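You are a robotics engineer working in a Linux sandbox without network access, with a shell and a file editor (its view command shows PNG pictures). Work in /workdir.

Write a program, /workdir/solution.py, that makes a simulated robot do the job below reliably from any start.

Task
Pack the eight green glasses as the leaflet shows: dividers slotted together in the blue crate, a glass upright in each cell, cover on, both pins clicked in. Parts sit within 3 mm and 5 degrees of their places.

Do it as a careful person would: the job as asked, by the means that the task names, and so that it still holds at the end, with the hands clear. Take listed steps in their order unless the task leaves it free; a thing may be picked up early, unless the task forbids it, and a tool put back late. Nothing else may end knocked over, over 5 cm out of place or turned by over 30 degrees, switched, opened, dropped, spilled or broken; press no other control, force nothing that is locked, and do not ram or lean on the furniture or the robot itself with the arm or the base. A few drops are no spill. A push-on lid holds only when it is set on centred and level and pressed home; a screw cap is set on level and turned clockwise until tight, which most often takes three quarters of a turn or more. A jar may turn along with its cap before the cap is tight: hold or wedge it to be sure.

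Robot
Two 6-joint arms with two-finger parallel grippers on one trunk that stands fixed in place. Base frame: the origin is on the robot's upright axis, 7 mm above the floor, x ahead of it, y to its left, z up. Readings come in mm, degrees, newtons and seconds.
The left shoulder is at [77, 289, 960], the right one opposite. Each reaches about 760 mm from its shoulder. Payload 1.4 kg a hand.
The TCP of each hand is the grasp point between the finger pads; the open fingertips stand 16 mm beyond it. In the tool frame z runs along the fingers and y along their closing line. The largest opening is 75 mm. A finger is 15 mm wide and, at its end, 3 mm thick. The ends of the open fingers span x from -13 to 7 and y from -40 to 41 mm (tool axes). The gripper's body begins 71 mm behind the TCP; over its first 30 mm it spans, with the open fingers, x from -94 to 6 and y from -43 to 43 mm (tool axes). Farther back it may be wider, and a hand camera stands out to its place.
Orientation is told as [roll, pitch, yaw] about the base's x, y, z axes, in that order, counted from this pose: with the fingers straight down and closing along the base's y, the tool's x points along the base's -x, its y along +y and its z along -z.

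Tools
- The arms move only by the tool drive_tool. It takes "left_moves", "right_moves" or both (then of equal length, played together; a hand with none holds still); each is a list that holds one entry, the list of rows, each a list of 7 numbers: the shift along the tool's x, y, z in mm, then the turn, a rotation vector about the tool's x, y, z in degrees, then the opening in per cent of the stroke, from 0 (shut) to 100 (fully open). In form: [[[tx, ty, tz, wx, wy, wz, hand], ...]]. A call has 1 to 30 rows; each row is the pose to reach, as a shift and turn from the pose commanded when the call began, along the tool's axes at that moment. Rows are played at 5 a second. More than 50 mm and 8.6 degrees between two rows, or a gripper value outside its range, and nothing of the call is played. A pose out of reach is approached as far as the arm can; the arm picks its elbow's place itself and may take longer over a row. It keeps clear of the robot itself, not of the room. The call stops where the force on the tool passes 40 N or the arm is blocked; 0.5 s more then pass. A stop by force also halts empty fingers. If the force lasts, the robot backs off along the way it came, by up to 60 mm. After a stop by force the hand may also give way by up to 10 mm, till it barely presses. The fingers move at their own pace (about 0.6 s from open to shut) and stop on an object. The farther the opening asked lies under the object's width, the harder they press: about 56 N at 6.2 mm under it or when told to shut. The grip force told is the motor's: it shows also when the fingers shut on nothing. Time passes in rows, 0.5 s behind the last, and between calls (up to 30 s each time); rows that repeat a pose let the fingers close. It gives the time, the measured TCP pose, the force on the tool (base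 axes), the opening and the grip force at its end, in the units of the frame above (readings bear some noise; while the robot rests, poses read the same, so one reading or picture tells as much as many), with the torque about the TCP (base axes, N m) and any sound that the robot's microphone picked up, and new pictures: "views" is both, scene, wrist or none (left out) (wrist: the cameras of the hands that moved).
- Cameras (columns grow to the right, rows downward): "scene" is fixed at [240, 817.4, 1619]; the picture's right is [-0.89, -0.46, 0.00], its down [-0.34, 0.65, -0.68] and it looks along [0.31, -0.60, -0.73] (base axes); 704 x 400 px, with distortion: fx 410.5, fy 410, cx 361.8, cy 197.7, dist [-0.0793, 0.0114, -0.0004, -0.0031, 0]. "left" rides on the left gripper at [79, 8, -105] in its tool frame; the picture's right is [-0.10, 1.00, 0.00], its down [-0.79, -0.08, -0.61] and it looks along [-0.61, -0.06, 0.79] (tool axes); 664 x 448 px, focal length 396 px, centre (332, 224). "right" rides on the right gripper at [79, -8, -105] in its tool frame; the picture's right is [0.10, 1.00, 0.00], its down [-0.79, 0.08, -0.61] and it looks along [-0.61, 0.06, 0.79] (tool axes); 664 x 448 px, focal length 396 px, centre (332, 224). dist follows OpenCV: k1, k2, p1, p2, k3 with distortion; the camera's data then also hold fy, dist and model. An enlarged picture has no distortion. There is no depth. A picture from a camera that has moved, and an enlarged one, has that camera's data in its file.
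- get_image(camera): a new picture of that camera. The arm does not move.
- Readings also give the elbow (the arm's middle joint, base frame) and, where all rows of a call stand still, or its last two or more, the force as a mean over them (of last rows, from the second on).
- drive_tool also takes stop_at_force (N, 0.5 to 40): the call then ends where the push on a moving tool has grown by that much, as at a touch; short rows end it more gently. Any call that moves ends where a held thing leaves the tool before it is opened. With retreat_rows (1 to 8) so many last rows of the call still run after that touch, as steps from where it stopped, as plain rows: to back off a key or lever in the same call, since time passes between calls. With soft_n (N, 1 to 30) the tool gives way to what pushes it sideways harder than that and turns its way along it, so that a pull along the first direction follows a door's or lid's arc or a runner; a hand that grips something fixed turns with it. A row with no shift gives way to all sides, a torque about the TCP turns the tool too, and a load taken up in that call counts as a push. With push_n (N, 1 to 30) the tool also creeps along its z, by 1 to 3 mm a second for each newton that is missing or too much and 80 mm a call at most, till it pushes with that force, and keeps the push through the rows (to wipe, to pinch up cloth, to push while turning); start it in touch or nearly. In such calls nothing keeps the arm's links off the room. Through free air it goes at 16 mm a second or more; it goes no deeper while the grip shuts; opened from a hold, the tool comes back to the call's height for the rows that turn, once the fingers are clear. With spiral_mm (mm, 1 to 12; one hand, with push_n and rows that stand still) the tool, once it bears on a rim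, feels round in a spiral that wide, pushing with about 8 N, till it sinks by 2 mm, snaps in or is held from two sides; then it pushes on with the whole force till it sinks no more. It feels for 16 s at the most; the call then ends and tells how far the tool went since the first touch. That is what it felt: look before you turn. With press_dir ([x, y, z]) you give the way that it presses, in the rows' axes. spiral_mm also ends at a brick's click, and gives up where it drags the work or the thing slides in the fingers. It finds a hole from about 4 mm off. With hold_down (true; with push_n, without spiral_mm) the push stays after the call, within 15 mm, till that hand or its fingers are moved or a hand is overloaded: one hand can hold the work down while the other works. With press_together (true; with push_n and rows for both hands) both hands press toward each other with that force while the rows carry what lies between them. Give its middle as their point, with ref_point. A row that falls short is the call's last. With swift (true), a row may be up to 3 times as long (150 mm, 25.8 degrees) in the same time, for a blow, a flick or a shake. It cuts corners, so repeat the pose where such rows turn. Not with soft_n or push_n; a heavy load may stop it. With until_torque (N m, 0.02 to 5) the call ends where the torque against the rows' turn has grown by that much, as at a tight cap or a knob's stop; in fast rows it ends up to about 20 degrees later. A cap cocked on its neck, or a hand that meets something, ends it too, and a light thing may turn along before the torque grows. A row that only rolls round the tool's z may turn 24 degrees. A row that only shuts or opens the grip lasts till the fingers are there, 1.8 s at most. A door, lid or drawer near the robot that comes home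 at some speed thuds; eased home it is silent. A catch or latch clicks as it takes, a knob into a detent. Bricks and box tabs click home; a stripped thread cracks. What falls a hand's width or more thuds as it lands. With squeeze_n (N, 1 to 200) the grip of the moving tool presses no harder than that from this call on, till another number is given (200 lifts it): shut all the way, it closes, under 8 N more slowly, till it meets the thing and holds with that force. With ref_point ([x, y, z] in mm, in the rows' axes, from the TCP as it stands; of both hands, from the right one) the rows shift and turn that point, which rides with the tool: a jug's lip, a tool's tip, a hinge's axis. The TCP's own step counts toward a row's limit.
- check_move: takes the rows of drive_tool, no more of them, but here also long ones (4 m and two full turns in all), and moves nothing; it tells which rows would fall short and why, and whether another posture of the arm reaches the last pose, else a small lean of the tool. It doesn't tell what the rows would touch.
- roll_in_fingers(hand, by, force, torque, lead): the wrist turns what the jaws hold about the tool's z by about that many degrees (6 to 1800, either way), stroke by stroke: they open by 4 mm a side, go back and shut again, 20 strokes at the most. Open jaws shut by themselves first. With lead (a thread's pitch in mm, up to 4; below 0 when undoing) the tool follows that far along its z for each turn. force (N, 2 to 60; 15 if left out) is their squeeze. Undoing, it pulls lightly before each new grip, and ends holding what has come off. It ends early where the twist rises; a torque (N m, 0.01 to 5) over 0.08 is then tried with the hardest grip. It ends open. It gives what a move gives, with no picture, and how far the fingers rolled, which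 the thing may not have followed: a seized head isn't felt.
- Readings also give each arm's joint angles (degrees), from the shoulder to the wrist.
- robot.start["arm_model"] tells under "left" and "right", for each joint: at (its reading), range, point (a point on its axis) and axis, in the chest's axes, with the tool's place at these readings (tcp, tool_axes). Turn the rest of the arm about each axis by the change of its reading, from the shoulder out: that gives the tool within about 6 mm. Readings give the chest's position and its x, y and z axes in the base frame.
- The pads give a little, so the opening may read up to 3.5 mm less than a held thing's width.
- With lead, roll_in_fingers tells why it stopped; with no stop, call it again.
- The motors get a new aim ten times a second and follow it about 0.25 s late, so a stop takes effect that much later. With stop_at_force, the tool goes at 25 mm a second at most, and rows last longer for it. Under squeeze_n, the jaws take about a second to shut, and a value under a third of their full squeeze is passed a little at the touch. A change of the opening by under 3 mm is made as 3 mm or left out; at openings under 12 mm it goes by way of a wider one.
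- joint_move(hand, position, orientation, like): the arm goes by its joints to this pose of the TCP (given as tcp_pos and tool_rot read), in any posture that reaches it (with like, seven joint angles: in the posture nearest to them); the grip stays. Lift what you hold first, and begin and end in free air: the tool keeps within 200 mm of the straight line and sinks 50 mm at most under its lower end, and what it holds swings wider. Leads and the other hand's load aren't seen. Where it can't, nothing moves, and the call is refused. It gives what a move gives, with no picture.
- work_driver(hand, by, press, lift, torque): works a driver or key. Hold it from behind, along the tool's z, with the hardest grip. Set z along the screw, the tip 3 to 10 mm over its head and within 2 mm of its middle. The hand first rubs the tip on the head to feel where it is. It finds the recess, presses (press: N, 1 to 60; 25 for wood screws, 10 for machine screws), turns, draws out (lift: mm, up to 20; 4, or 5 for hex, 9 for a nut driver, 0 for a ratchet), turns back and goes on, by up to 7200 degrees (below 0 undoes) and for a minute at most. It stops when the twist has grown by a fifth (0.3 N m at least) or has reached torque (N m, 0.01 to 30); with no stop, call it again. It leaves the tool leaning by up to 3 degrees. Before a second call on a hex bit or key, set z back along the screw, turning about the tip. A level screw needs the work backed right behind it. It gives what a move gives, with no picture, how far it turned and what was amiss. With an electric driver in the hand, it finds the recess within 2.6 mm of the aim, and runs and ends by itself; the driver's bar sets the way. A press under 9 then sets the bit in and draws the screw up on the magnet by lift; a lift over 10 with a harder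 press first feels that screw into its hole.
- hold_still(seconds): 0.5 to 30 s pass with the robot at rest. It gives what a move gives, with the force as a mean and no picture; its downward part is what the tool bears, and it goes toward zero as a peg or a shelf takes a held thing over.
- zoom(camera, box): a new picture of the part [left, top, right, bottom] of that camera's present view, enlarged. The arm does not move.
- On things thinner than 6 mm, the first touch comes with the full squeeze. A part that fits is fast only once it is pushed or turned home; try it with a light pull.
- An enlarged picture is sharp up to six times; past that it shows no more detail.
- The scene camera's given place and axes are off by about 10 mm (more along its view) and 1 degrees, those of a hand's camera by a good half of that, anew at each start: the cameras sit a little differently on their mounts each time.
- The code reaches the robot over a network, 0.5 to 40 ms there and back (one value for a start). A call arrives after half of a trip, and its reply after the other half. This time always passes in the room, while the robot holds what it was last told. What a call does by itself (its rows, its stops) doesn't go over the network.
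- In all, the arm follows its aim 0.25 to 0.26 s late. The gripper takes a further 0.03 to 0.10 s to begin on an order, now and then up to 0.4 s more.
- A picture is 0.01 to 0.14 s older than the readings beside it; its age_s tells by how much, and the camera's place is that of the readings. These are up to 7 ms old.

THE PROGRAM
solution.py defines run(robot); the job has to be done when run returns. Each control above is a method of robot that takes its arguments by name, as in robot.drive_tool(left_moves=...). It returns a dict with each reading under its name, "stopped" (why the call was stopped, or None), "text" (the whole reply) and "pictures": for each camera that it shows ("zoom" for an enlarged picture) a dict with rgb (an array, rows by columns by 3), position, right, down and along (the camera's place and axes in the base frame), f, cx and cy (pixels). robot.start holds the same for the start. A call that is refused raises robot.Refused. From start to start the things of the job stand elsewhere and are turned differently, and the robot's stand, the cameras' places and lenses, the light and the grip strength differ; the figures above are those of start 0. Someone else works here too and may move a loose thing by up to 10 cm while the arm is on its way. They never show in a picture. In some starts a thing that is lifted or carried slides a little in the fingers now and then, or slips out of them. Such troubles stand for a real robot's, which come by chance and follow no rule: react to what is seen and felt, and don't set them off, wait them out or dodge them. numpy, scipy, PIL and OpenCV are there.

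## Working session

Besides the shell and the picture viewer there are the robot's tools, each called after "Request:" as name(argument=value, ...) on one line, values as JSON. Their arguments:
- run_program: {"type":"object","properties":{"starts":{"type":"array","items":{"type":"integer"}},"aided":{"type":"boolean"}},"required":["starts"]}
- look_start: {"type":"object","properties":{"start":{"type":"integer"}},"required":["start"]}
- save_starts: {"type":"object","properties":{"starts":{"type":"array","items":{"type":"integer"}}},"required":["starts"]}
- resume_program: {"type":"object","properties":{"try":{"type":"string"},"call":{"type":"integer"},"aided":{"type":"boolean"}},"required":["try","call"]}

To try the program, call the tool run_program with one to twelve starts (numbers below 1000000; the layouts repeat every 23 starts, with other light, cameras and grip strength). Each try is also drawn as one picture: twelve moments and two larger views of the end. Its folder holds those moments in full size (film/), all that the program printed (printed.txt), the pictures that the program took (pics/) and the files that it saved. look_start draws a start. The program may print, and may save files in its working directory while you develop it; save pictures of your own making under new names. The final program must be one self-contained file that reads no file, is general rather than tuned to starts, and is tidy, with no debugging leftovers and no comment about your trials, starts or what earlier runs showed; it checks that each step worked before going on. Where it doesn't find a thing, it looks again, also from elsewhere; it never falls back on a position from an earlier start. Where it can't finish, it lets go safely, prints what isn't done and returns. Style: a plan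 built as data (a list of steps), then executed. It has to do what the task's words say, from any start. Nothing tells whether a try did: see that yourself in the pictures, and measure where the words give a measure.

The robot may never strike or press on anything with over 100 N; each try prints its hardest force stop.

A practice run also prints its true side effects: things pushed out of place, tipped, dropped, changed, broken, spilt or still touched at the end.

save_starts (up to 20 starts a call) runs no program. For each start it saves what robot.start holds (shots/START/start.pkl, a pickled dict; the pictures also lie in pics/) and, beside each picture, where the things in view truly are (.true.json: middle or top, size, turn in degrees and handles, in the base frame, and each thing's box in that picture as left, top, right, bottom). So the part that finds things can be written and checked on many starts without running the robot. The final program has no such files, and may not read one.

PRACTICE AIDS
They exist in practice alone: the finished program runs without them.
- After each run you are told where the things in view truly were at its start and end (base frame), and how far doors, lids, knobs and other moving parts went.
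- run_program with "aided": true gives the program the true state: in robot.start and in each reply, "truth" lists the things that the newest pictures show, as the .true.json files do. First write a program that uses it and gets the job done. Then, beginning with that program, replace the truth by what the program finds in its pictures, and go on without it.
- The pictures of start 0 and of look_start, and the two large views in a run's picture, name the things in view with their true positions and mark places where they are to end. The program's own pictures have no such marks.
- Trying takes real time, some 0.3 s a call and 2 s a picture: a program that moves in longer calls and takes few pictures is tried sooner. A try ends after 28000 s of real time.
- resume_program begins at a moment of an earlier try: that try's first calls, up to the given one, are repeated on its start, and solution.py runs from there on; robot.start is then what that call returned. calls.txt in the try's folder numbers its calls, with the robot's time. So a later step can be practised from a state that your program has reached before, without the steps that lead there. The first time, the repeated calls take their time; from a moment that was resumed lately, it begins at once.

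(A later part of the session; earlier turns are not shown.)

View /workdir/view/m325.png

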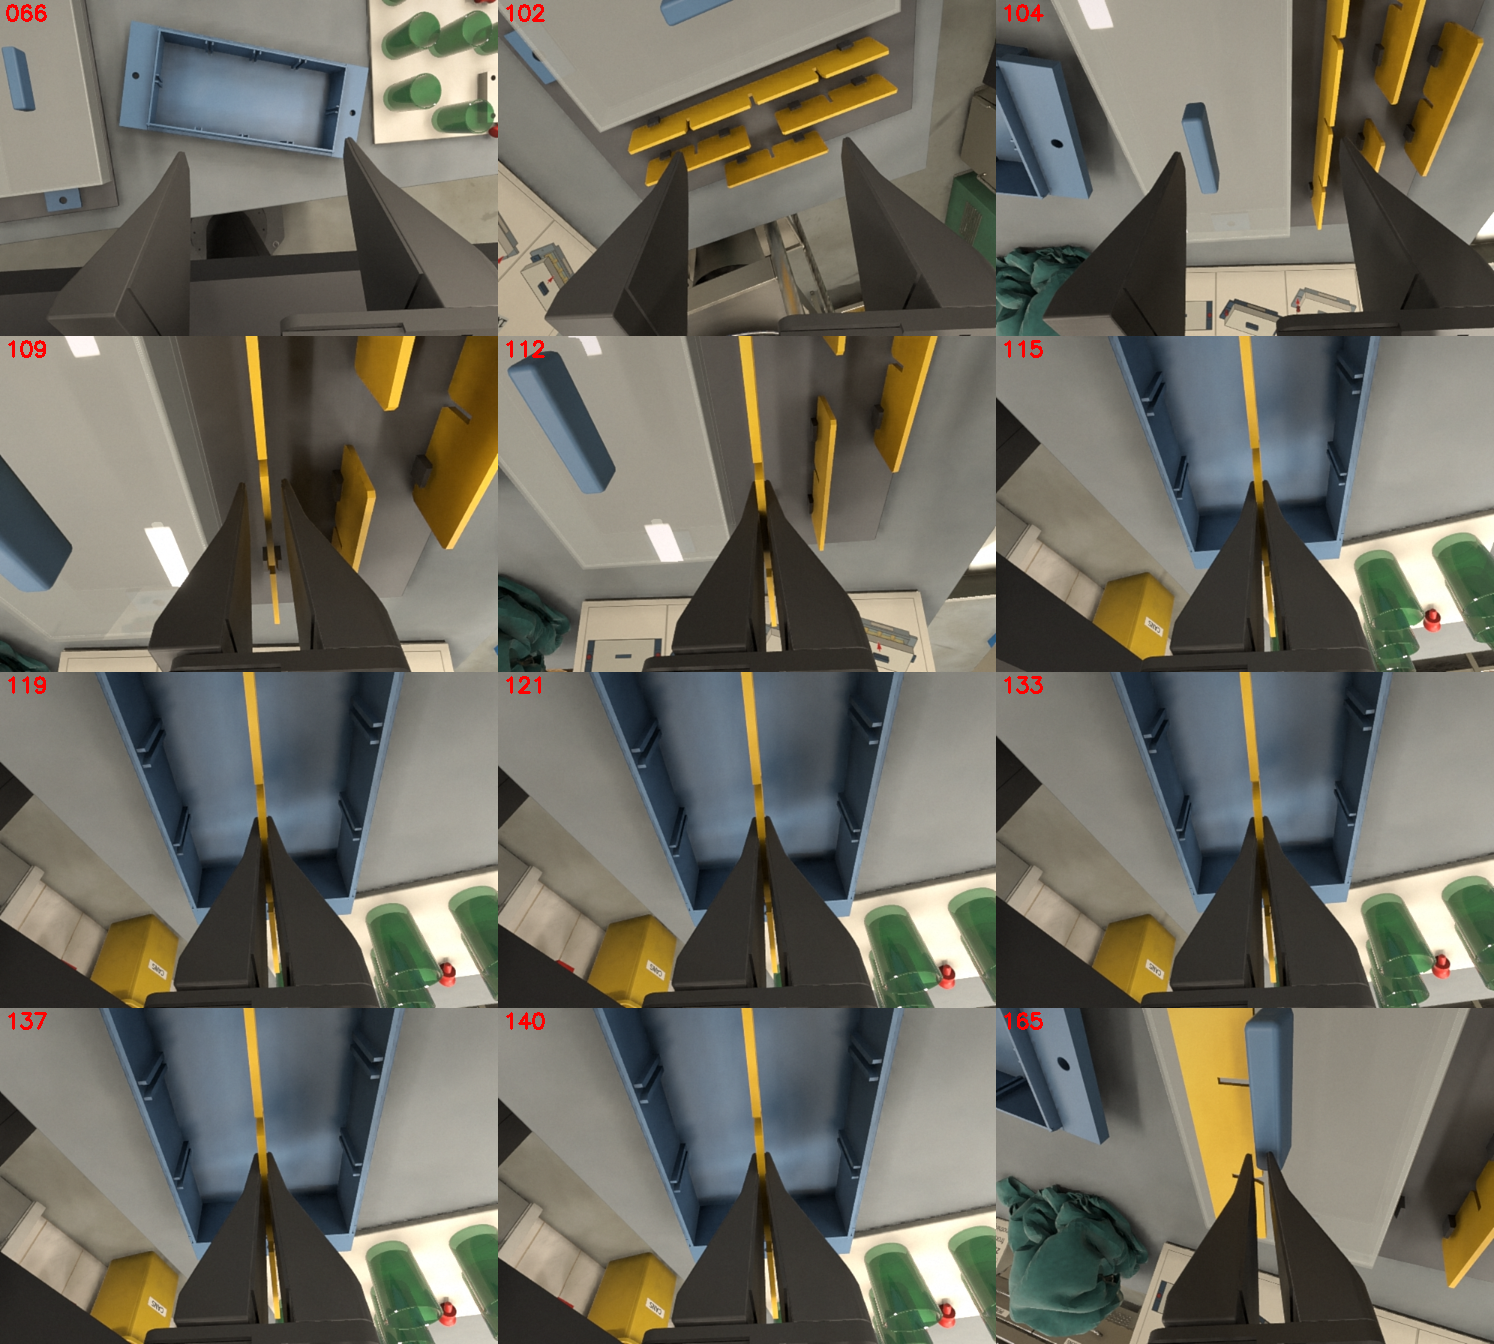

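```bash
cd /workdir && cat src/i_hands.py src/j_run.py
```

```text
# ---------------------------------------------------------------- handling

# Where a thing is offered to its seat, one after the other: along the fingers' plane, across it, and turned.
OFFERS = [(0, 0, 0)] * 2 + [sign * np.array(offset) for offset in
                            [(2.5, 0, 0), (0, 2, 0), (2, 2, 0), (2, -2, 0), (5, 0, 0), (0, 0, 0.8), (0, 4.5, 0), (8, 0, 0)]
                            for sign in (0, -1, 1)]
PUSHES = (4, 8, 12, 15, 18, 21, 24, 27, 30, 33, 35)  # N on a pin
SLIDES = [shift(x, 0, z) @ spin(y=pitch) for x, z, pitch in
          [(4, 0, 0), (-4, 0, 0), (8, 0, 0), (-8, 0, 0), (0, 4, 0), (0, 8, 0), (0, -4, 0), (0, 0, 5), (0, 0, -5),
           (0, 0, 10), (0, 0, -10), (0, 4, 5), (0, 4, -5)]]
SWINGS = [spin(y=sign * pitch) for pitch in (16, 23, 32) for sign in (1, -1)]  # a round thing is held at two points only


def raised(tool, height):
    return shift(z=height) @ tool


def backed_off(tool, distance):
    """The pose from which open fingers go straight down over what they are to grip."""
    return pose(distance * unit(UP - tool[2, 1] * tool[:3, 1])) @ tool


def clicked(arm):
    return 'snap' in arm.heard or 'click' in arm.heard


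def skidded(arm, goal):
    return np.hypot(*arm.misses(goal).mean(0)[:2]) > 8


class Packer(Scout):
    """Takes things, carries them and puts them into their seats."""

    def __init__(self, robot):
        super().__init__(robot)
        self.chooser = Chooser(self.bench, list(self.arms.values()))

    def see_held(self, arm, picture):
        """Measures how the thing sits in the fingers."""
        kind = arm.held.kind
        if not arm.holding:
            raise Trouble(f'the {kind.name} has slipped out of the hand')
        shape = self.bench.crate_shape() if kind is CRATE else kind.shape
        sags = [pose(-depth * arm.tool[2, :3]) for depth in (10, 14, 18) if kind is GLASS]
        found = refit(picture, placed(shape, arm.grasp), arm.tool, 2.5, (1.5, 0.6, 1.5, 1.8, 2, 1.8),
                      SLIDES + SWINGS + sags if kind.round else SLIDES, 0.2)
        if found.share > kind.shares[0] and found.count > 11:
            arm.hold = inverse(arm.tool) @ found.frame @ arm.grasp
            if found.share > kind.shares[1]:
                arm.grasp = arm.hold

    def opening(self, tool, thing, width):
        """An opening that leaves the fingers as much room outside as inside."""
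        gap = gaps(self.bench.blocks([thing]), balls_at(tool[None], gripper_balls(width + SPARE)))[0]
        return width + np.clip(SPARE / 2 + gap, 5, 14)

    def take(self, arm, thing, move):
        """Brings the open fingers down over a thing and grips it."""
        def see_grip(look):
            if not self.see_thing(look, thing, 2.5, 0.3):
                raise Trouble(f'the {kind.name} is not between the fingers')
            return thing.frame @ hold

        kind = thing.kind
        hold, width = kind.holds[move.twin, move.grip], kind.widths[move.grip]
        opening, arm.opening = self.opening(thing.frame @ hold, thing, width), STROKE
        thing.shun(hold)  # until it has worked
        picture = self.bench.peek(arm, backed_off(thing.frame @ hold, 55), thing.hull, kind.aside)
        if not self.see_thing(picture, thing, *((6, 0.55) if thing.looks < 2 else (3, 0.3))):
            raise Trouble(f'the {kind.name} is not where it was')
        arm.opening = opening
        self.bench.travel(arm, backed_off(thing.frame @ hold, 45))
        arm.settle(backed_off(thing.frame @ hold, 30), (opening - width) / 6)
        arm.sink(thing.frame @ hold, 9)
        if np.linalg.norm(difference(arm.tool, thing.frame @ hold)[:3]) > 9:
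            raise Trouble(f'the hand does not get down to the {kind.name}')
        arm.home_in(see_grip, 1.2)
        self.close_on(arm, thing, move)
        thing.qualms, thing.looks = 0.0, 0

    def close_on(self, arm, thing, move):
        """Grips the thing that is between the open fingers."""
        kind, before = thing.kind, arm.tool
        grip, width = kind.grips[move.grip], kind.widths[move.grip]
        for squeeze in (6, 200) if kind.round else (200,):
            arm.grip(0, squeeze_n=squeeze)
            if not max(0.45 * width, width - 4.8) < arm.width < 1.04 * width + 0.9:
                raise Trouble(f'the fingers missed the {kind.name}')
        slip = difference(inverse(grip), inverse(before) @ thing.frame @ kind.twins[move.twin])
        arm.grasp = arm.hold = inverse(grip) @ nudge(slip * [1, 0, 1, 0, 1, 0])
        arm.held, thing.frame, thing.seat = thing, before @ arm.hold, None
        for part in self.bench.packed if kind is CRATE else ():
            part.seat = kind.twins[move.twin] @ part.seat
        self.bench.vacate(thing)

    def lift(self, arm):
        arm.slide(raised(arm.tool, arm.held.kind.lift), 16)
        self.see_held(arm, arm.picture())

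    def regrip(self, arm, move):
        """Stands the held divider beside its rack and grips it anew: edge-on, a slide in the fingers hardly shows."""
        def see_grip(look):  # it may lean on a finger, so the hand follows it only along its length
            seen = refit(look, thing.kind.shape, thing.frame, 5, (4, 1, 0.3, 5, 0.1, 1), SLIDES[:4])
            thing.frame = thing.frame @ shift(difference(thing.frame, seen.frame)[0])
            return thing.frame @ grip

        thing = arm.held
        grip = thing.kind.grips[move.grip]
        frames = np.array([levelled(thing.frame) @ shift(y=y) for y in (-14, 14)])
        frame = frames[gaps(self.bench.blocks([thing]), balls_at(frames @ grip, gripper_balls(12))).argmax()]
        arm.slide(raised(arm.tool, 35))
        self.bench.travel(arm, raised(frame @ grip, thing.kind.lift + 20))
        arm.settle(raised(frame @ grip, 45), 1.5)
        arm.slide(raised(frame @ grip, 5), 6)
        arm.held, rack, thing.frame = None, thing.frame, frame
        arm.grip(9)
        arm.slide(frame @ grip)
        arm.home_in(see_grip, 2.5)
        self.close_on(arm, thing, move._replace(twin=0))
        self.lift(arm)
        thing.frame = rack

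    def let_go(self, arm, at_once=False):
        """Eases off, opens the fingers after that or at once, and draws them away."""
        thing = arm.held
        thing.frame, arm.held = arm.tool @ arm.hold, None
        self.bench.set_crate(self.bench.crate.frame)
        opening = self.opening(arm.tool, thing, arm.width + 1.5)
        arm.opening = opening if at_once else 0
        arm.press(0)
        arm.grip(opening)
        arm.slide(backed_off(arm.tool, 50), 16)

    def set_down(self, arm, frame):
        kind = arm.held.kind
        self.bench.travel(arm, raised(frame @ inverse(arm.hold), kind.lift))
        self.see_held(arm, arm.picture())
        arm.settle(raised(frame @ inverse(arm.hold), 20), 1.2, 16)
        arm.slide(raised(frame @ inverse(arm.hold), -6), 5)
        arm.press(2)
        self.let_go(arm)

    def over(self, arm, seat, height, offer=(0, 0, 0)):
        """The tool's pose when what it holds is so high over that seat."""
        frame = self.bench.crate.frame @ shift(z=height) @ seat
        return frame @ shift(*offer[:2]) @ spin(z=offer[2]) @ inverse(arm.hold)

    def height(self, arm, seat):
        """How high the held thing is over its seat."""
        return (inverse(self.bench.crate.frame @ seat) @ arm.tool @ arm.hold)[2, 3]

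    def approach(self, arm, seat):
        """Takes the held thing high over its seat, making sure of the crate on the way."""
        kind, crate = arm.held.kind, self.bench.crate
        for _ in range(2):
            picture = self.bench.peek(arm, self.over(arm, seat, kind.lift), apply(crate.frame, CRATE_POINTS))
            self.see_held(arm, picture)
            if self.see_crate(arm, picture, *((0.8, 0.25) if kind is COVER else (7, 0.55))):
                break
            self.locate_crate(self.use(HANDS[arm.hand == 'left']) if kind is COVER else arm)
            self.use(arm.hand)
        self.bench.travel(arm, self.over(arm, seat, kind.lift))
        arm.settle(self.over(arm, seat, kind.lift - 10), 2.5)

    def align(self, arm, seat, height, offer, within):
        """Sees the held thing and the crate in one picture, and brings the thing to that height over its seat."""
        def see_both(picture):
            self.see_held(arm, picture)
            if arm.held.kind is not COVER and not self.see_crate(arm, picture, 2, 0.4) and height > 1:
                raise Trouble('the crate is not where it was')
            return self.over(arm, seat, height, offer)

        arm.home_in(see_both, within)

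    def rock(self, arm, seat, offer):
        """Rocks a divider that has turned in the fingers and jams between the crate's walls; tells whether it sank."""
        hold = arm.hold
        heights = -arm.misses(self.over(arm, seat, 0, offer))[:, 2]
        if heights.max() > 35 or np.ptp(heights) > 5:  # it rests on the rim
            return False
        for pitch in (-3, 3, -6, 0):
            arm.hold = hold @ spin(y=pitch * np.sign(inverse(hold)[0, 3]))
            arm.slide(self.over(arm, seat, 0, offer), 7)
            if self.height(arm, seat) < 10:
                return True
        return False

    def offer(self, arm, seat, offer):
        """Lowers the held thing gently into the mouth of its seat; tells whether it went in."""
        kind = arm.held.kind
        for height in (kind.entry + 6, kind.entry - 14, 10)[:3 if kind.entry > 20 else 1]:
            sunk = arm.sink(self.over(arm, seat, height, offer), 7)
            if not (sunk or kind in (LONG, SHORT) and self.rock(arm, seat, offer)):
                return False
            if height > kind.entry:
                self.align(arm, seat, kind.entry + 4, offer, 1.5 if kind is GLASS else 0.8)
        if kind is GLASS:  # nothing guides it to the middle of its cell
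            self.align(arm, seat, 0.7, (0.9, 0, 0), 0.6)
        elif kind is PIN:  # pressed this far, it stands firmly enough for the last push
            arm.slide(self.over(arm, seat, 0, offer), 7)
            arm.press(10, self.over(arm, seat, 0, offer))
            if skidded(arm, self.over(arm, seat, 0, offer)):
                return clicked(arm)
        else:
            arm.slide(self.over(arm, seat, -3, offer), 7)
            arm.press(4)
        return self.height(arm, seat) < {GLASS: 7, COVER: 3, PIN: 6}.get(kind, 14) or clicked(arm)

    def insert(self, arm, seat, move):
        """Offers the held thing to its seat till it goes in, and leaves it there."""
        thing, arm.heard, in_place = arm.held, '', False
        for count, offer in enumerate(OFFERS[:8] if thing.kind is GLASS else OFFERS):
            try:
                if count > 1 and not any(offer) and thing.kind in (LONG, SHORT) and not self.bench.strays(thing.kind):
                    self.regrip(arm, move)
                if not (any(offer) and in_place):
                    self.approach(arm, seat)
                if self.offer(arm, seat, offer):
                    break
                in_place = True
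            except Trouble:
                in_place = False
                if not arm.holding:
                    raise
            arm.slide(raised(arm.tool, max(thing.kind.entry + 8 - self.height(arm, seat), 8)))
        else:
            thing.qualms = 3.0 * (np.arange(len(thing.kind.grips)) == move.grip)
            raise Trouble(f'the {thing.kind.name} does not go into its seat')
        self.leave_in(arm, seat)

    def leave_in(self, arm, seat):
        """Lets go of a thing in its seat and checks how it sits."""
        thing = arm.held
        self.let_go(arm, thing.kind is PIN)  # gripped in its hole, a pin passes any jerk on to the glasses
        thing.seat, thing.clicked = seat, clicked(arm)
        self.bench.set_crate(self.bench.crate.frame)
        self.confirm(arm, thing)

    def ease_cover_down(self):
        """Wiggles a cover that is pinned at one end and has sprung onto the crate's rim at the other."""
        self.search(COVER)
        cover, seat = self.chooser.next_of(COVER)
        move, _ = self.chooser.route(cover, cover.frame)
        arm = self.use(HANDS[move.arm])
        self.take(arm, cover, move)
        seat = facing(seat, inverse(self.bench.crate.frame) @ cover.frame)
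        with contextlib.suppress(Trouble):
            for x, y, _ in [*ring([(0, 5)]), (0, 0, 0)]:
                arm.slide(self.over(arm, seat, -2, (x, y, 0)), 4)
        self.leave_in(arm, seat)

    def click_in(self, pin):
        """Presses with the shut fingertips on the head of a pin that stands in its hole, till it clicks."""
        def see_head(look):
            if not self.see_crate(arm, look, 2, 0.3):
                raise Trouble('the crate is not where it was')
            return raised(pose(askew) @ pin.frame @ touch, 13)

        bench = self.bench
        which, touch = self.chooser.push(pin)
        arm = self.use(HANDS[which])
        arm.opening = STROKE
        picture = bench.peek(arm, raised(pin.frame @ touch, 45), np.r_[pin.hull, apply(bench.crate.frame, CRATE_POINTS)])
        if not self.see_crate(arm, picture, 7):
            picture = self.locate_crate(arm)
        askew = (self.confirm(arm, pin, picture) - pin.frame)[:3] @ [0, 0, PIN_LENGTH, 1] * [1, 1, 0]
        askew -= np.clip(askew, -1.5, 1.5)
        arm.opening, arm.heard = 0, ''
        bench.travel(arm, raised(pose(askew) @ pin.frame @ touch, 30))
        arm.slide(raised(pose(askew) @ pin.frame @ touch, 16))
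        arm.home_in(see_head, 0.8)
        arm.slide(pose(askew) @ pin.frame @ touch, 5)
        with contextlib.suppress(Trouble):  # as the pin snaps home, the hand may be stopped
            for force in PUSHES:
                arm.press(force, pin.frame @ touch)
                if clicked(arm) or force > 8 and skidded(arm, pin.frame @ touch):
                    break
            arm.press(4)
        pin.clicked = clicked(arm)
        arm.slide(raised(arm.tool, 40))

    def rake(self, arm, glass):
        """Rolls a glass that lies too far off to be gripped toward the arm, under the shut fingers."""
        x, y, _ = glass.middle - ARM_FOOT[arm.hand]
        top = pose(glass.middle + UP * GLASS_RADIUS) @ spin(z=math.degrees(math.atan2(y, x)))
        slant = grips([(0, 0)], [72])[0] @ spin(z=70)
        overlap = max((reach for reach in range(8, 22, 2) if arm.reach(top @ shift(reach - 15) @ slant)[1] > 3), default=0)
        if not overlap:
            raise Trouble('a glass has rolled out of reach')
        arm.opening = 0
        self.bench.travel(arm, top @ shift(-50, 0, 35) @ slant)
        arm.settle(top @ shift(overlap - 15, 0, 18) @ slant, 2)
        arm.slide(top @ shift(overlap - 15, 0, -2) @ slant, 5)
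        arm.slide(top @ shift(-40, 0, 0) @ slant, 10)
        arm.slide(top @ shift(-60, 0, 50) @ slant)
        self.bench.lose(glass, glass.frame)

    def carry(self, kind):
        """Brings one thing of this kind into a seat, if need be by way of stopovers at which it is gripped anew."""
        bench = self.bench
        thing, seat = self.chooser.next_of(kind)
        for _ in range(4):
            goal = bench.crate.frame @ seat
            if thing.seat is None and not self.inspect(self.use(self.chooser.likely_hand(thing, goal)), thing):
                break
            if kind is GLASS and tilt(thing.frame) > 45 and self.chooser.strains(kind, thing.frame).min() >= NEVER:
                self.rake(self.busy, thing)
                break
            move, frame = self.chooser.route(thing, goal)
            arm = self.use(HANDS[move.arm])
            if kind is COVER and frame is goal:  # it will veil the crate, so that is measured beforehand
                tool = raised(goal @ kind.holds[move.goal_twin, move.grip], kind.lift)
                if not self.see_crate(arm, bench.peek(arm, tool, apply(bench.crate.frame, CRATE_POINTS)), 7):
                    self.locate_crate(arm)
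                    break
            self.take(arm, thing, move)
            self.lift(arm)
            if frame is goal:
                self.insert(arm, seat @ kind.twins[move.goal_twin], move)
                break
            self.set_down(arm, frame @ kind.twins[move.goal_twin])

    def move_crate(self):
        """Moves the crate, while it is still light, to where it is easier to pack; tells whether that was needed."""
        bench = self.bench
        better = not any(thing.kind is GLASS for thing in bench.packed) and self.chooser.crate_move()
        if better:
            move, frame = better
            arm = self.use(HANDS[move.arm])
            before = bench.crate.frame
            self.locate_crate(arm)
            if np.linalg.norm(difference(before, bench.crate.frame)) < 8:
                self.take(arm, bench.crate, move)
                self.lift(arm)
                self.set_down(arm, frame @ CRATE.twins[move.goal_twin])
                self.locate_crate(arm)
        return bool(better)

    def fill(self, kind):
        """One more step toward having a thing in each seat of its kind; tells whether all are seen to be there."""
        bench = self.bench
        proud = [pin for pin in bench.packed if pin.kind is PIN and not pin.clicked]
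        if kind is PIN and bench.vacant(COVER):
            self.ease_cover_down()
        elif proud:
            self.click_in(proud[0])
            if bench.vacant(PIN):  # pinned at one end only, the cover may spring up at the other
                self.confirm(self.busy, *bench.of(COVER))
        elif bench.vacant(kind):
            self.search(kind)
            if not self.move_crate():
                self.carry(kind)
        else:
            picture = self.locate_crate(self.busy)
            for thing in bench.of(kind) if kind.round else ():
                self.confirm(self.busy, thing, picture)
            return not bench.vacant(kind)
        return False

    def recover(self):
        """Frees the working hand after a mishap: what it still holds goes back to where it was taken from."""
        arm = self.busy
        if arm is None:
            return
        if not arm.holding:
            if arm.held:
                self.bench.lose(arm.held, arm.tool @ arm.hold)
                self.robot.hold_still(seconds=4)
            arm.held = None
            arm.grip(min(max(arm.width + 6, 12), STROKE))
        if arm.tool[2, 3] < self.bench.table + 150:
            arm.slide(raised(arm.tool, 45))
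        if arm.held:
            self.set_down(arm, arm.held.frame)

    def clear_hands(self):
        if self.busy and self.busy.held:
            self.recover()
        for arm in self.arms.values():
            self.rest(arm)
        return True


# ---------------------------------------------------------------- the plan
# Each step is repeated until it tells that it is done.

PLAN = [
    ('calibrate the arms', Packer.get_ready),
    ('find the parts', Packer.survey),
    ('slot the long divider into the crate', Packer.fill, LONG),
    ('slot the short dividers onto it', Packer.fill, SHORT),
    ('stand a glass in each cell', Packer.fill, GLASS),
    ('put the cover on', Packer.fill, COVER),
    ('click both pins in', Packer.fill, PIN),
    ('take the hands away', Packer.clear_hands),
]


def perform(packer, action, *arguments):
    """Tells whether the step got done."""
    mishaps = 0
    for _ in range(36):
        try:
            if mishaps:
                packer.recover()
            if action(packer, *arguments):
                return True
            mishaps = 0
        except Exception as trouble:  # whatever it is, the hand is freed and the step is tried again
            print(trouble)
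            mishaps += 1
            if mishaps == 6:
                break
    return False


def run(robot):
    packer = Packer(robot)
    for number, (_, *step) in enumerate(PLAN):
        if not perform(packer, *step):
            undone = PLAN[number:-1] if perform(packer, Packer.clear_hands) else PLAN[number:]
            print('Not done:', '; '.join(name for name, *_ in undone) or 'nothing')
            return
```

```bash
cd /workdir && cat src/h_scene.py src/g_choose.py
```

```text
# ---------------------------------------------------------------- getting to know the scene

CRATE_POINTS = np.array([(x, y, LEDGE) for x in np.linspace(-1, 1, 7) * CRATE_LENGTH for y in (-CRATE_WIDTH, CRATE_WIDTH)])
SIDES = np.array([(0, 0, 0), (-0.35, 0, 0), (0.2, 0.3, 0), (0.2, -0.3, 0)])
SURVEY = [(340, 0), (560, 0), (560, 220), (340, 220), (320, 440), (540, 440)]
REST = {'left': (75, 5, 100, 75, 0), 'right': (-75, 5, 100, 75, 0)}


class Scout:
    """Keeps the bench up to date with the hands' cameras."""

    def __init__(self, robot):
        self.robot = robot
        self.arms = {hand: Arm(robot, hand) for hand in HANDS}
        self.bench = Bench()
        self.busy = None

    def use(self, hand):
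        """The arm that works next; the other one goes to rest."""
        arm = self.arms[hand]
        if self.busy not in (None, arm):
            self.rest(self.busy)
        self.busy = arm
        return arm

    def rest(self, arm):
        roll = math.copysign(90, arm.joints[5]) if arm.held else 0  # held crosswise, a load clears the shoulder
        self.bench.travel(arm, arm.tool_at(np.array([*REST[arm.hand], roll])))
        self.busy = None

    def wake(self):
        for arm in self.arms.values():
            arm.relax()
            self.rest(arm)

    def search_crate(self, arm, near=None):
        bench, shape = self.bench, self.bench.crate_shape()
        spots = [(450, 0), (450, 220), (450, -220), (350, 0), (560, 0), (400, 400), (400, -400)]
        for x, y in ([] if near is None else [near[:2, 3]]) + spots:
            picture = bench.look(arm, apply(shift(x, y, bench.table) @ spin(z=90), CRATE_POINTS), (430,))
            if any(thing.kind is COVER for thing in bench.packed):
                found = find_covered_crate(picture, bench.table, shape)
            else:
                found = find_crate(picture, bench.table, shape, 6)
            if found:
                return picture, found
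        raise Trouble('the crate is not to be seen')

    def calibrate(self, arm, near=None):
        """Looks at the crate from many sides to learn where this hand and its camera truly are."""
        picture, found = self.search_crate(arm, near)
        fingers, sightings, visited, refused = False, [], [], 0
        for _ in range(30):
            if found:
                seen = inverse(picture.eye) @ found.frame
                fingers = fingers or arm.find_fingers()
                crate = levelled(found.frame)
            if found and fingers:
                sightings.append(arm.sighting(seen, found.spread))
                crate, misses = arm.calibrate(sightings)
                if len(sightings) > 5 and misses.max() > 9:
                    del sightings[misses.argmax()]
                    refused += 1
                    if refused % 3 == 0:  # the crate has been moved meanwhile
                        sightings, crate = [], levelled(found.frame)
                elif len(sightings) == 10:
                    return crate
            visited.append(arm.joints)
            tools, joints, share, _ = self.bench.views(arm, apply(crate, CRATE_POINTS), (250, 310, 380),
                                                       leans=(0, 15, 30, 42))
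            novelty = np.min([np.linalg.norm((joints - old) * [2, 1, 0.7, 1, 1, 0.4], axis=1) for old in visited], 0)
            merit = novelty + 150 * np.minimum(share, 0.85) - 0.25 * abs(joints - arm.joints).max(1)
            self.bench.travel(arm, tools[merit.argmax()])
            picture = arm.picture()
            found = fit([picture], EMPTY_CRATE, crate, (8, 8, 8, 2, 2, 2), (8, 5, 3.5, 2.5, 2.5))
            if found.share < 0.8:
                found = find_crate(picture, crate[2, 3], EMPTY_CRATE, 4)
        raise Trouble(f'the {arm.hand} arm could not be calibrated')

    def get_ready(self):
        """Calibrates both arms and gives them one room, in which they see the crate at the same place."""
        self.wake()
        crates = {}
        for hand in HANDS:
            crates[hand] = self.calibrate(self.use(hand), crates.get('left'))
        for hand in HANDS * 2:
            now = facing(levelled(self.search_crate(self.use(hand), crates[hand])[1].frame), crates[hand])
            if np.hypot(*(apply(now, CRATE_POINTS) - apply(crates[hand], CRATE_POINTS)).T[:2]).max() < 6:
                break
            crates[hand] = now
        place = (crates['left'][:3, 3] + crates['right'][:3, 3]) / 2
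        crate = pose(place, crates['left'][:3, :3]) @ spin(z=wrap(heading(crates['right']) - heading(crates['left']), 180) / 2)
        for hand, arm in self.arms.items():
            arm.room = facing(crate, crates[hand]) @ inverse(crates[hand])
        self.bench.table, self.bench.things = place[2], [Thing(CRATE, crate)]
        self.bench.unseen(place[0] + 40)
        return True

    def sweep(self, hand, height, spots):
        """Pictures of this hand's side of the bench; a spot is how far ahead, and how far beside the crate."""
        arm = self.use(hand)
        arm.grip(0)
        for ahead, beside in spots:
            middle = (ahead, self.bench.crate.frame[1, 3] + beside * np.sign(ARM_FOOT[hand][1]), self.bench.table)
            points = lattice(*box(0.3 * height, 0.3 * height, 0, 0), 50) + middle
            if len(self.bench.views(arm, points, (height,), pixel=(0, -55))[0]):
                yield self.bench.look(arm, points, (height,), pixel=(0, -55))

    def survey(self):
        bench = self.bench
        albums = [list(self.sweep(hand, 440, SURVEY)) for hand in HANDS]
        for kind in FINDERS:
            bench.things += find(kind, albums[0] + albums[1], bench.table, bench.things)[:kind.count]
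        for kind in (LONG, SHORT, COVER, GLASS):
            self.search(kind)
        bench.map_table(albums)
        return True

    def search(self, kind):
        """Looks where a thing fell, then all over the bench from nearer and nearer, till none of its kind is missing."""
        def looks():
            if kind in bench.fallen:
                points = lattice(*box(90, 90, 0, 0), 45) + [*bench.fallen[kind][:2], bench.table + 30]
                arm = self.use(nearest_hand(bench.fallen[kind]))
                arm.opening = STROKE
                yield from (bench.look(arm, points, (330, 380), UP + side) for side in SIDES)
            for height, hand in itertools.product((380, 290), HANDS[::-1] if kind.round else HANDS):
                yield from self.sweep(hand, height, [(ahead, beside + height - 380) for beside in range(0, 700, 170)
                                                     for ahead in (260, 440, 620)[::1 if beside % 340 else -1]])

        bench = self.bench
        for picture in looks() if bench.missing(kind) else ():
            self.review(picture, kind)
            if not bench.missing(kind):
                break

    def review(self, picture, kind, focus=None):
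        """Updates the loose things of a kind from a picture, which may have been aimed at one of them."""
        bench, unseen, new = self.bench, self.bench.loose(kind), []
        for found in find(kind, [picture], bench.table, [thing for thing in bench.things if thing not in unseen]):
            same = [thing for thing in unseen if thing.is_at(found)]
            if not same:
                new.append(found)
                continue
            unseen.remove(same[0])
            if same[0] is focus or picture.sees(found.hull).mean() > 0.9:
                same[0].frame = found.frame
        for found in new:
            moved = [thing for thing in unseen if thing is not focus and np.linalg.norm(thing.middle - found.middle) < 130]
            if moved and not bench.missing(kind) and picture.sees(found.hull).mean() > 0.7:
                gone = max(moved, key=lambda thing: picture.sees(thing.hull).mean())
                unseen.remove(gone)
                bench.things.remove(gone)
            if bench.missing(kind):
                bench.things.append(found)
        if kind in bench.fallen and bench.missing(kind):
            rest = picture.without([thing.hull for thing in bench.things if FINDERS.get(thing.kind) is FINDERS[kind]])
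            bench.things += find(kind, [rest], bench.table, bench.things, find_fallen)[:1]

    def inspect(self, arm, thing):
        """Looks closely at a loose thing and at what lies around it; tells whether it is still there."""
        bench, kind, arm.opening = self.bench, thing.kind, STROKE
        distance = 190 + 0.4 * np.ptp(kind.hull[:, 0])
        for side in np.roll(SIDES, -thing.looks, 0)[:3]:
            picture = bench.look(arm, thing.hull, (distance, distance + 50), thing.best_side(ARM_FOOT[arm.hand]) + side)
            thing.looks += 1
            if any(map(thing.is_at, find(kind, [picture], bench.table))) or self.see_thing(picture, thing, 6, 0.7):
                break
        else:
            bench.lose(thing, thing.frame)
        for other in FINDERS:
            if any(gaps(blocks_of(other, near.frame), as_balls(thing.hull)[None])[0] < 110
                   for near in bench.loose(other)) or (other, kind) == (HOLDER, PIN):
                self.review(picture, other, thing)
        return thing in bench.things

    def see_thing(self, picture, thing, slack, least=0.55):
        """Updates a thing's pose from a picture; tells whether it is within `slack` mm of where it was."""
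        kind = thing.kind
        if kind is CRATE or thing.seat is not None:
            return self.see_crate(self.busy, picture, slack, least)
        centre = pose(kind.middle)
        turns = [1.2, 1.2, 0.01] if kind.round else [0.2, 0.1, 0.4]
        aside = ring([(0, 1.4 * slack), (0, 2.4 * slack)]) @ picture.eye[:3, :3].T @ thing.frame[:3, :3]
        jumps = [pose(spot) for spot in aside] + [shift(x) for x in (-9, -5, 5, 9) if slack > 4]
        found = refit(picture, kind.centred(thing.frame), thing.frame @ centre, slack,
                      np.array([1, 1, 1, *turns]) * slack / 2, jumps, 0.08 if slack > 4 else 0.2)
        if found.share < least or found.count < 30 * least:
            return False
        thing.frame = found.frame @ inverse(centre)
        return True

    def see_crate(self, arm, picture, slack, least=0.55):
        """Updates the crate's pose from a picture; tells whether it is within `slack` mm of where it was."""
        hulls = [apply(arm.tool @ arm.hold, arm.held.kind.opaque)] if arm.held else []
        jumps = [pose(spot) for spot in ring([(0, min(2 * slack, 9))]) if slack > 1]
        found = refit(picture.without(hulls), self.bench.crate_shape(), self.bench.crate.frame, slack,
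                      np.array([1, 1, 1, 0.2, 0.2, 0.3]) * slack / 2, jumps)
        if found.share < least or found.count < 45 * least:
            return False
        self.bench.set_crate(found.frame)
        return True

    def locate_crate(self, arm):
        """Finds the crate anew, wherever it may be; gives the picture that shows it."""
        crate = self.bench.crate
        picture = self.bench.look(arm, apply(crate.frame, CRATE_POINTS), (290, 350))
        if not self.see_crate(arm, picture, 10, 0.7):
            picture, found = self.search_crate(arm, crate.frame)
            self.bench.set_crate(found.frame)
        return picture

    def seat_seen(self, picture, thing):
        """Where the picture shows a packed thing, in the crate's frame, or None."""
        kind, crate = thing.kind, self.bench.crate.frame
        found = refit(picture, kind.seated, thing.frame, 5, kind.play, kind.perches)
        if found.share < 0.5 or found.count < (22 if kind is GLASS else 10):
            return None
        if kind is COVER:
            crate = shift(z=self.bench.table - crate[2, 3]) @ levelled(crate)
            crate = refit(picture, CRATE_FLANGES, crate, 4, (2, 2, 1, 0.4, 0.4, 0.7)).frame
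        return inverse(crate) @ found.frame

    def confirm(self, arm, thing, picture=None):
        """Gives the frame in which a packed thing is seen. If it sits amiss, that is noted; if it is not seen, it is lost."""
        def looks():
            yield from [picture] if picture else []
            for side in SIDES:
                arm.opening = STROKE
                look = self.bench.look(arm, thing.hull, (250, 300), thing.best_side(ARM_FOOT[arm.hand]) + side)
                yield look if self.see_crate(arm, look, 7) else self.locate_crate(arm)

        seen, amiss = None, False
        for look in looks():
            seen = self.seat_seen(look, thing)
            if seen is not None:
                miss = np.linalg.norm(difference(thing.seat, seen).reshape(2, 3), axis=1).max()
                amiss = thing.kind is not PIN and miss > thing.leeway
                if look is not picture or not amiss:
                    break
        if seen is None:
            self.bench.lose(thing, thing.frame)
            raise Trouble(f'the {thing.kind.name} does not show in its seat')
        if amiss:
            thing.seat, thing.frame = seen, self.bench.crate.frame @ seen
        thing.leeway += 0.2
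        return self.bench.crate.frame @ seen

# ---------------------------------------------------------------- choosing hands and grips
# Each way to hold a thing somewhere has a cost, in an array by arm, twin and grip.

NEVER, STOPOVER, CRATE_MOVE = 100.0, 5.0, 8.0
Move = namedtuple('Move', 'cost arm twin grip goal_twin')
WAYS = [spin(z=way) for way in range(0, 360, 30)]
RESTS = {  # how a thing can be set down for a while, each with its cost; a glass set down at a slant rights itself
    GLASS: [(0, np.eye(4))] + [(2, shift(z=5.6) @ way @ spin(y=15)) for way in WAYS]
    + [(9, shift(z=23.2) @ way @ spin(y=88) @ shift(z=-33)) for way in WAYS[::2]],
    PIN: [(0, shift(z=10.1) @ way @ spin(y=87) @ shift(z=-29)) for way in WAYS],
}


def crowding(gap):
    return np.where(gap > 0.3, 6 * np.exp(-np.maximum(gap, 0) / 2.5), NEVER)


class Chooser:
    def __init__(self, bench, arms):
        self.bench, self.arms = bench, arms

    def strains(self, kind, frame, wary=0):
        """The costs of reach, of lean and of coming near what stays where it is; `wary` is that of bare reach."""
        tools = frame @ kind.holds
        costs = np.full((len(self.arms),) + tools.shape[:2], NEVER)
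        rolls = (tilt(frame) > 45) & (abs(kind.grips[:, 2, 1]) < 0.5)
        askew = np.where(rolls, 0.12 if kind is PIN else 0.3, 0.45) if kind.round else 0.8
        upright = np.argwhere((tools[..., 2, 2] < -0.35) & (abs(tools[..., 2, 1]) < askew))
        tools = tools[tuple(upright.T)]
        for cost, arm in zip(costs, self.arms):
            joints, room = arm.reach(np.array([tools, shift(z=kind.lift) @ tools]))
            room = np.minimum(room, 160 - joints[..., 2]).min(0)
            good = room > 1
            if good.any():
                cost[tuple(upright[good].T)] = (
                    5 / (room[good] + 2) + wary * (room[good] < 3) + 4 * (1 + tools[good, 2, 2]) + 8 * tools[good, 2, 1] ** 2
                    + 0.3 * (joints[0, good, 5] / 120) ** 2 + 0.5 * (joints[0, good, 4] / 45) ** 2
                    + crowding(self.bench.headroom(balls_at(tools[good], HAND_BODY))))
        return costs + kind.qualms

    @staticmethod
    def crowded(kind, frame, blocks, asked=True):
        """The costs of the open hand coming near these blocks, by twin and grip."""
        costs = np.zeros(kind.holds.shape[:2])
        asked = np.nonzero(np.broadcast_to(asked, costs.shape))
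        if len(asked[0]):
            hands = balls_at(frame @ kind.holds[asked], gripper_balls(kind.widths[asked[1]] + SPARE))
            costs[asked] = crowding(gaps(blocks, hands))
        return costs

    def costs(self, kind, frame, blocks):
        costs = self.strains(kind, frame)
        for cost, arm, free in zip(costs, self.arms, costs < NEVER):
            if free.any():
                cost[free] += crowding(gaps(blocks, wrist_balls(arm.hand, frame @ kind.holds[free])) - 10)
        return costs + self.crowded(kind, frame, blocks, costs.min(0) < NEVER)

    def taking(self, thing, gone=()):
        """The costs of taking a thing from where it rests, when these others have gone."""
        bench = self.bench
        costs = self.costs(thing.kind, thing.frame, bench.blocks([thing, *gone]))
        if not bench.vacant(COVER):  # the packed crate gets a wide berth, as a nudge may shift the glasses in it
            berth = [part._replace(skin=8.0) for part in bench.blocks(bench.of(PIN, HOLDER))]
            costs += np.minimum(self.crowded(thing.kind, thing.frame, berth, costs.min(0) < NEVER), 6)
        return costs + thing.qualms

    def leaving(self, thing, goal):
        return self.costs(thing.kind, goal, self.bench.blocks([thing]))

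    def seating(self, kind, frame, blocks, wary=0):
        """Roughly the costs of leaving a thing here: only a divider is held so low that these blocks are in the way."""
        costs = self.strains(kind, frame, wary)
        return costs + self.crowded(kind, frame, blocks, (costs.min(0) < NEVER) & (kind in (LONG, SHORT)))

    def move(self, taking, leaving):
        both = taking.min(1) + leaving.min(1)
        arm, grip = np.unravel_index(both.argmin(), both.shape)
        return Move(both.min(), arm, taking[arm, :, grip].argmin(), grip, leaving[arm, :, grip].argmin())

    def push(self, pin):
        """The arm that best presses on a pin's head, and its tool's pose there in the pin's frame."""
        costs = self.costs(PIN_HEAD, pin.frame, self.bench.blocks([pin]))
        arm, twin, grip = np.unravel_index(costs.argmin(), costs.shape)
        if costs.min() >= NEVER:
            raise Trouble('no hand can press on the pin')
        return arm, PIN_HEAD.holds[twin, grip]

    @staticmethod
    def pairing(things, takings, leavings):
        """Which thing best goes to which seat: rows of cost, thing and seat."""
        kind, leavings, costs = things[0].kind, np.min(leavings, 2), []
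        for thing, taking in zip(things, np.min(takings, 2)):
            possible = (kind is not PIN and tilt(thing.frame) < 45) | (kind.grips[:, 2, 2] > -0.66)  # after a stopover
            indirect = taking.min() + leavings[..., possible].min((1, 2)) + (STOPOVER if kind.round else NEVER)
            costs.append(np.minimum((taking + leavings).min((1, 2)), indirect))
        rows, seats = linear_sum_assignment(np.power(costs, 1.5))
        return [(costs[row][seat], row, seat) for row, seat in zip(rows, seats)]

    def next_of(self, kind):
        """The thing of this kind to be packed next, and its seat."""
        bench = self.bench
        strays = sorted(bench.strays(kind), key=lambda thing: -thing.middle[2])
        seats = [seat for seat in bench.vacant(kind)
                 if not any(other.contains(apply(bench.crate.frame @ seat, kind.middle)) for other in strays[1:])]
        leavings = [self.seating(kind, bench.crate.frame @ seat, bench.blocks(bench.of(kind))) for seat in seats]
        if not (strays or bench.loose(kind)):
            raise Trouble(f'no {kind.name} is to be seen')
        for things in (strays[:1] or bench.loose(kind), bench.of(kind)):  # if need be, a packed one moves over
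            takings = [self.strains(kind, thing.frame) for thing in things]
            cost, which, where = min((cost + self.taking(things[which]).min(), which, where)
                                     for cost, which, where in sorted(self.pairing(things, takings, leavings))[:4])
            if cost < NEVER or kind is not SHORT:
                break
        return things[which], seats[where]

    def likely_hand(self, thing, goal):
        move = self.move(3 * self.strains(thing.kind, thing.frame), self.strains(thing.kind, goal))
        return HANDS[move.arm] if move.cost < 3 * NEVER else nearest_hand(thing.middle)

    def wide_places(self, thing):
        """Frames near the crate or its cover at which it has room on the bare table, in mixed order, with their costs."""
        bench = self.bench
        spots = COARSE.level(bench.table)[::4, ::4][bench.bare[::4, ::4] > CRATE_WIDTH + 5]
        spots = spots[np.linalg.norm(spots - thing.frame[:3, 3], axis=1) < 260]
        foot = lattice(*box(CRATE_BODY if thing.kind is CRATE else CRATE_LENGTH, CRATE_WIDTH, 0, 0), 20)
        blocks = bench.blocks([thing]) + bench.scenery
        for k in np.random.default_rng(0).permutation(60 * len(spots)):
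            frame = pose(spots[k // 60]) @ spin(z=6 * k % 360)
            margin = COARSE.at(bench.bare, apply(frame, foot)).min() - 7
            if margin > 0:
                margin = min(margin, gaps(blocks, as_balls(apply(frame, thing.kind.hull))[None])[0] - 14)
            if margin > 0:
                yield 12 / (margin + 3), frame

    def small_places(self, thing):
        """Frames at which a glass or pin can be set down, on the bare table or on a board, with their costs."""
        bench = self.bench
        spots = np.reshape([*bench.spots, *COARSE.level(bench.table)[bench.bare > 30]], (-1, 3))
        room = np.r_[np.full(len(bench.spots), 45), bench.bare[bench.bare > 30]]
        if len(spots):
            room = np.minimum(room, gaps(bench.blocks([thing]) + bench.scenery, as_balls(spots + UP * 10)[:, None]) - 10)
        while (room > 30).any():
            spot, narrow = spots[room.argmax()], 60 / (room.max() - 15)
            yield from ((narrow + qualm, pose(spot) @ rest) for qualm, rest in RESTS[thing.kind])
            room[np.linalg.norm(spots - spot, axis=1) < 40] = 0

    def stopovers(self, thing):
        if thing.kind is not COVER:
            return list(self.small_places(thing)) if thing.kind.round else []
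        former = [(0, frame) for frame in self.bench.lain
                  if gaps(self.bench.blocks([thing]), as_balls(apply(frame, COVER.hull))[None])[0] > 2]
        return former + list(itertools.islice(self.wide_places(thing), 400))

    def route(self, thing, goal):
        """The next move of a thing, and the frame it leads to: the goal or a stopover."""
        taking, leaving = self.taking(thing), self.leaving(thing, goal)
        direct = self.move(taking, leaving)
        routes = [(direct.cost, direct, goal)]
        if direct.cost >= (taking.min() + leaving.min() + STOPOVER if thing.kind.round else NEVER):
            def via(costs):
                turning = (costs.min((1, 2)) + leaving.min((1, 2))).min() + 3 * STOPOVER  # with one more stopover
                return self.move(taking, costs).cost + min(self.move(costs, leaving).cost, turning) + 1

            frames = sorted(self.stopovers(thing), key=lambda pair: pair[0] + via(self.strains(thing.kind, pair[1])))
            for narrow, frame in frames[:80]:
                costs = self.leaving(thing, frame)
                routes.append((narrow + via(costs), self.move(taking, costs), frame))
        cost, move, frame = min(routes, key=lambda route: route[0])
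        if cost >= NEVER:
            raise Trouble(f'no hand can take the {thing.kind.name} to its place')
        return move, frame

    def crate_move(self):
        """A move that brings the crate to where the rest of the packing is much easier, or None."""
        bench, crate = self.bench, self.bench.crate
        work, inside, gone = [], blocks_of(CRATE, np.eye(4)), [crate]
        for kind, seats in SEATS.items():
            gone += bench.of(kind)
            takings = [self.taking(thing, gone) for thing in bench.loose(kind)]
            if takings:
                places = [(seat, self.crowded(kind, seat, inside)) for seat in bench.vacant(kind)]
                work.append((kind, takings, places, bench.blocks(gone)))
            inside += [part for seat in seats for part in blocks_of(kind, seat)]

        def effort(frame, limit):
            """The next divider has to go in here; for the rest the crate can be moved again, till it holds glasses."""
            dividers, rest, total = [], 0.0, 0.0
            for kind, takings, places, outside in sorted(work, key=lambda part: part[0] is GLASS):
                leavings = [self.seating(kind, frame @ seat, outside, 9) + crowded for seat, crowded in places]
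                pairs = self.pairing(bench.loose(kind), takings, leavings)
                costs = sorted(cost - takings[thing].min() for cost, thing, _ in pairs)
                dividers, rest = (dividers + costs, rest) if kind in (LONG, SHORT) else (dividers, rest + sum(costs))
                total = dividers[0] + np.minimum(dividers[1:], 50).sum() + min(rest, 48) if dividers else rest
                if total > limit:
                    break
            return total

        least, best = effort(crate.frame, np.inf) - CRATE_MOVE, None
        if least < 24:
            return None
        taking = self.taking(crate)
        for narrow, frame in itertools.islice(self.wide_places(crate), 700):
            if (taking + self.strains(CRATE, frame)).min() < NEVER:
                cost = np.linalg.norm(frame[:3, 3] - crate.frame[:3, 3]) / 60 + narrow
                cost += effort(frame, least - cost)
                costs = cost + taking + (self.leaving(crate, frame) if cost < least else 0)
                if costs.min() < least:
                    arm, twin, grip = np.unravel_index(costs.argmin(), costs.shape)
                    least, best = costs.min(), (Move(costs.min(), arm, twin, grip, twin), frame)
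        return best
```

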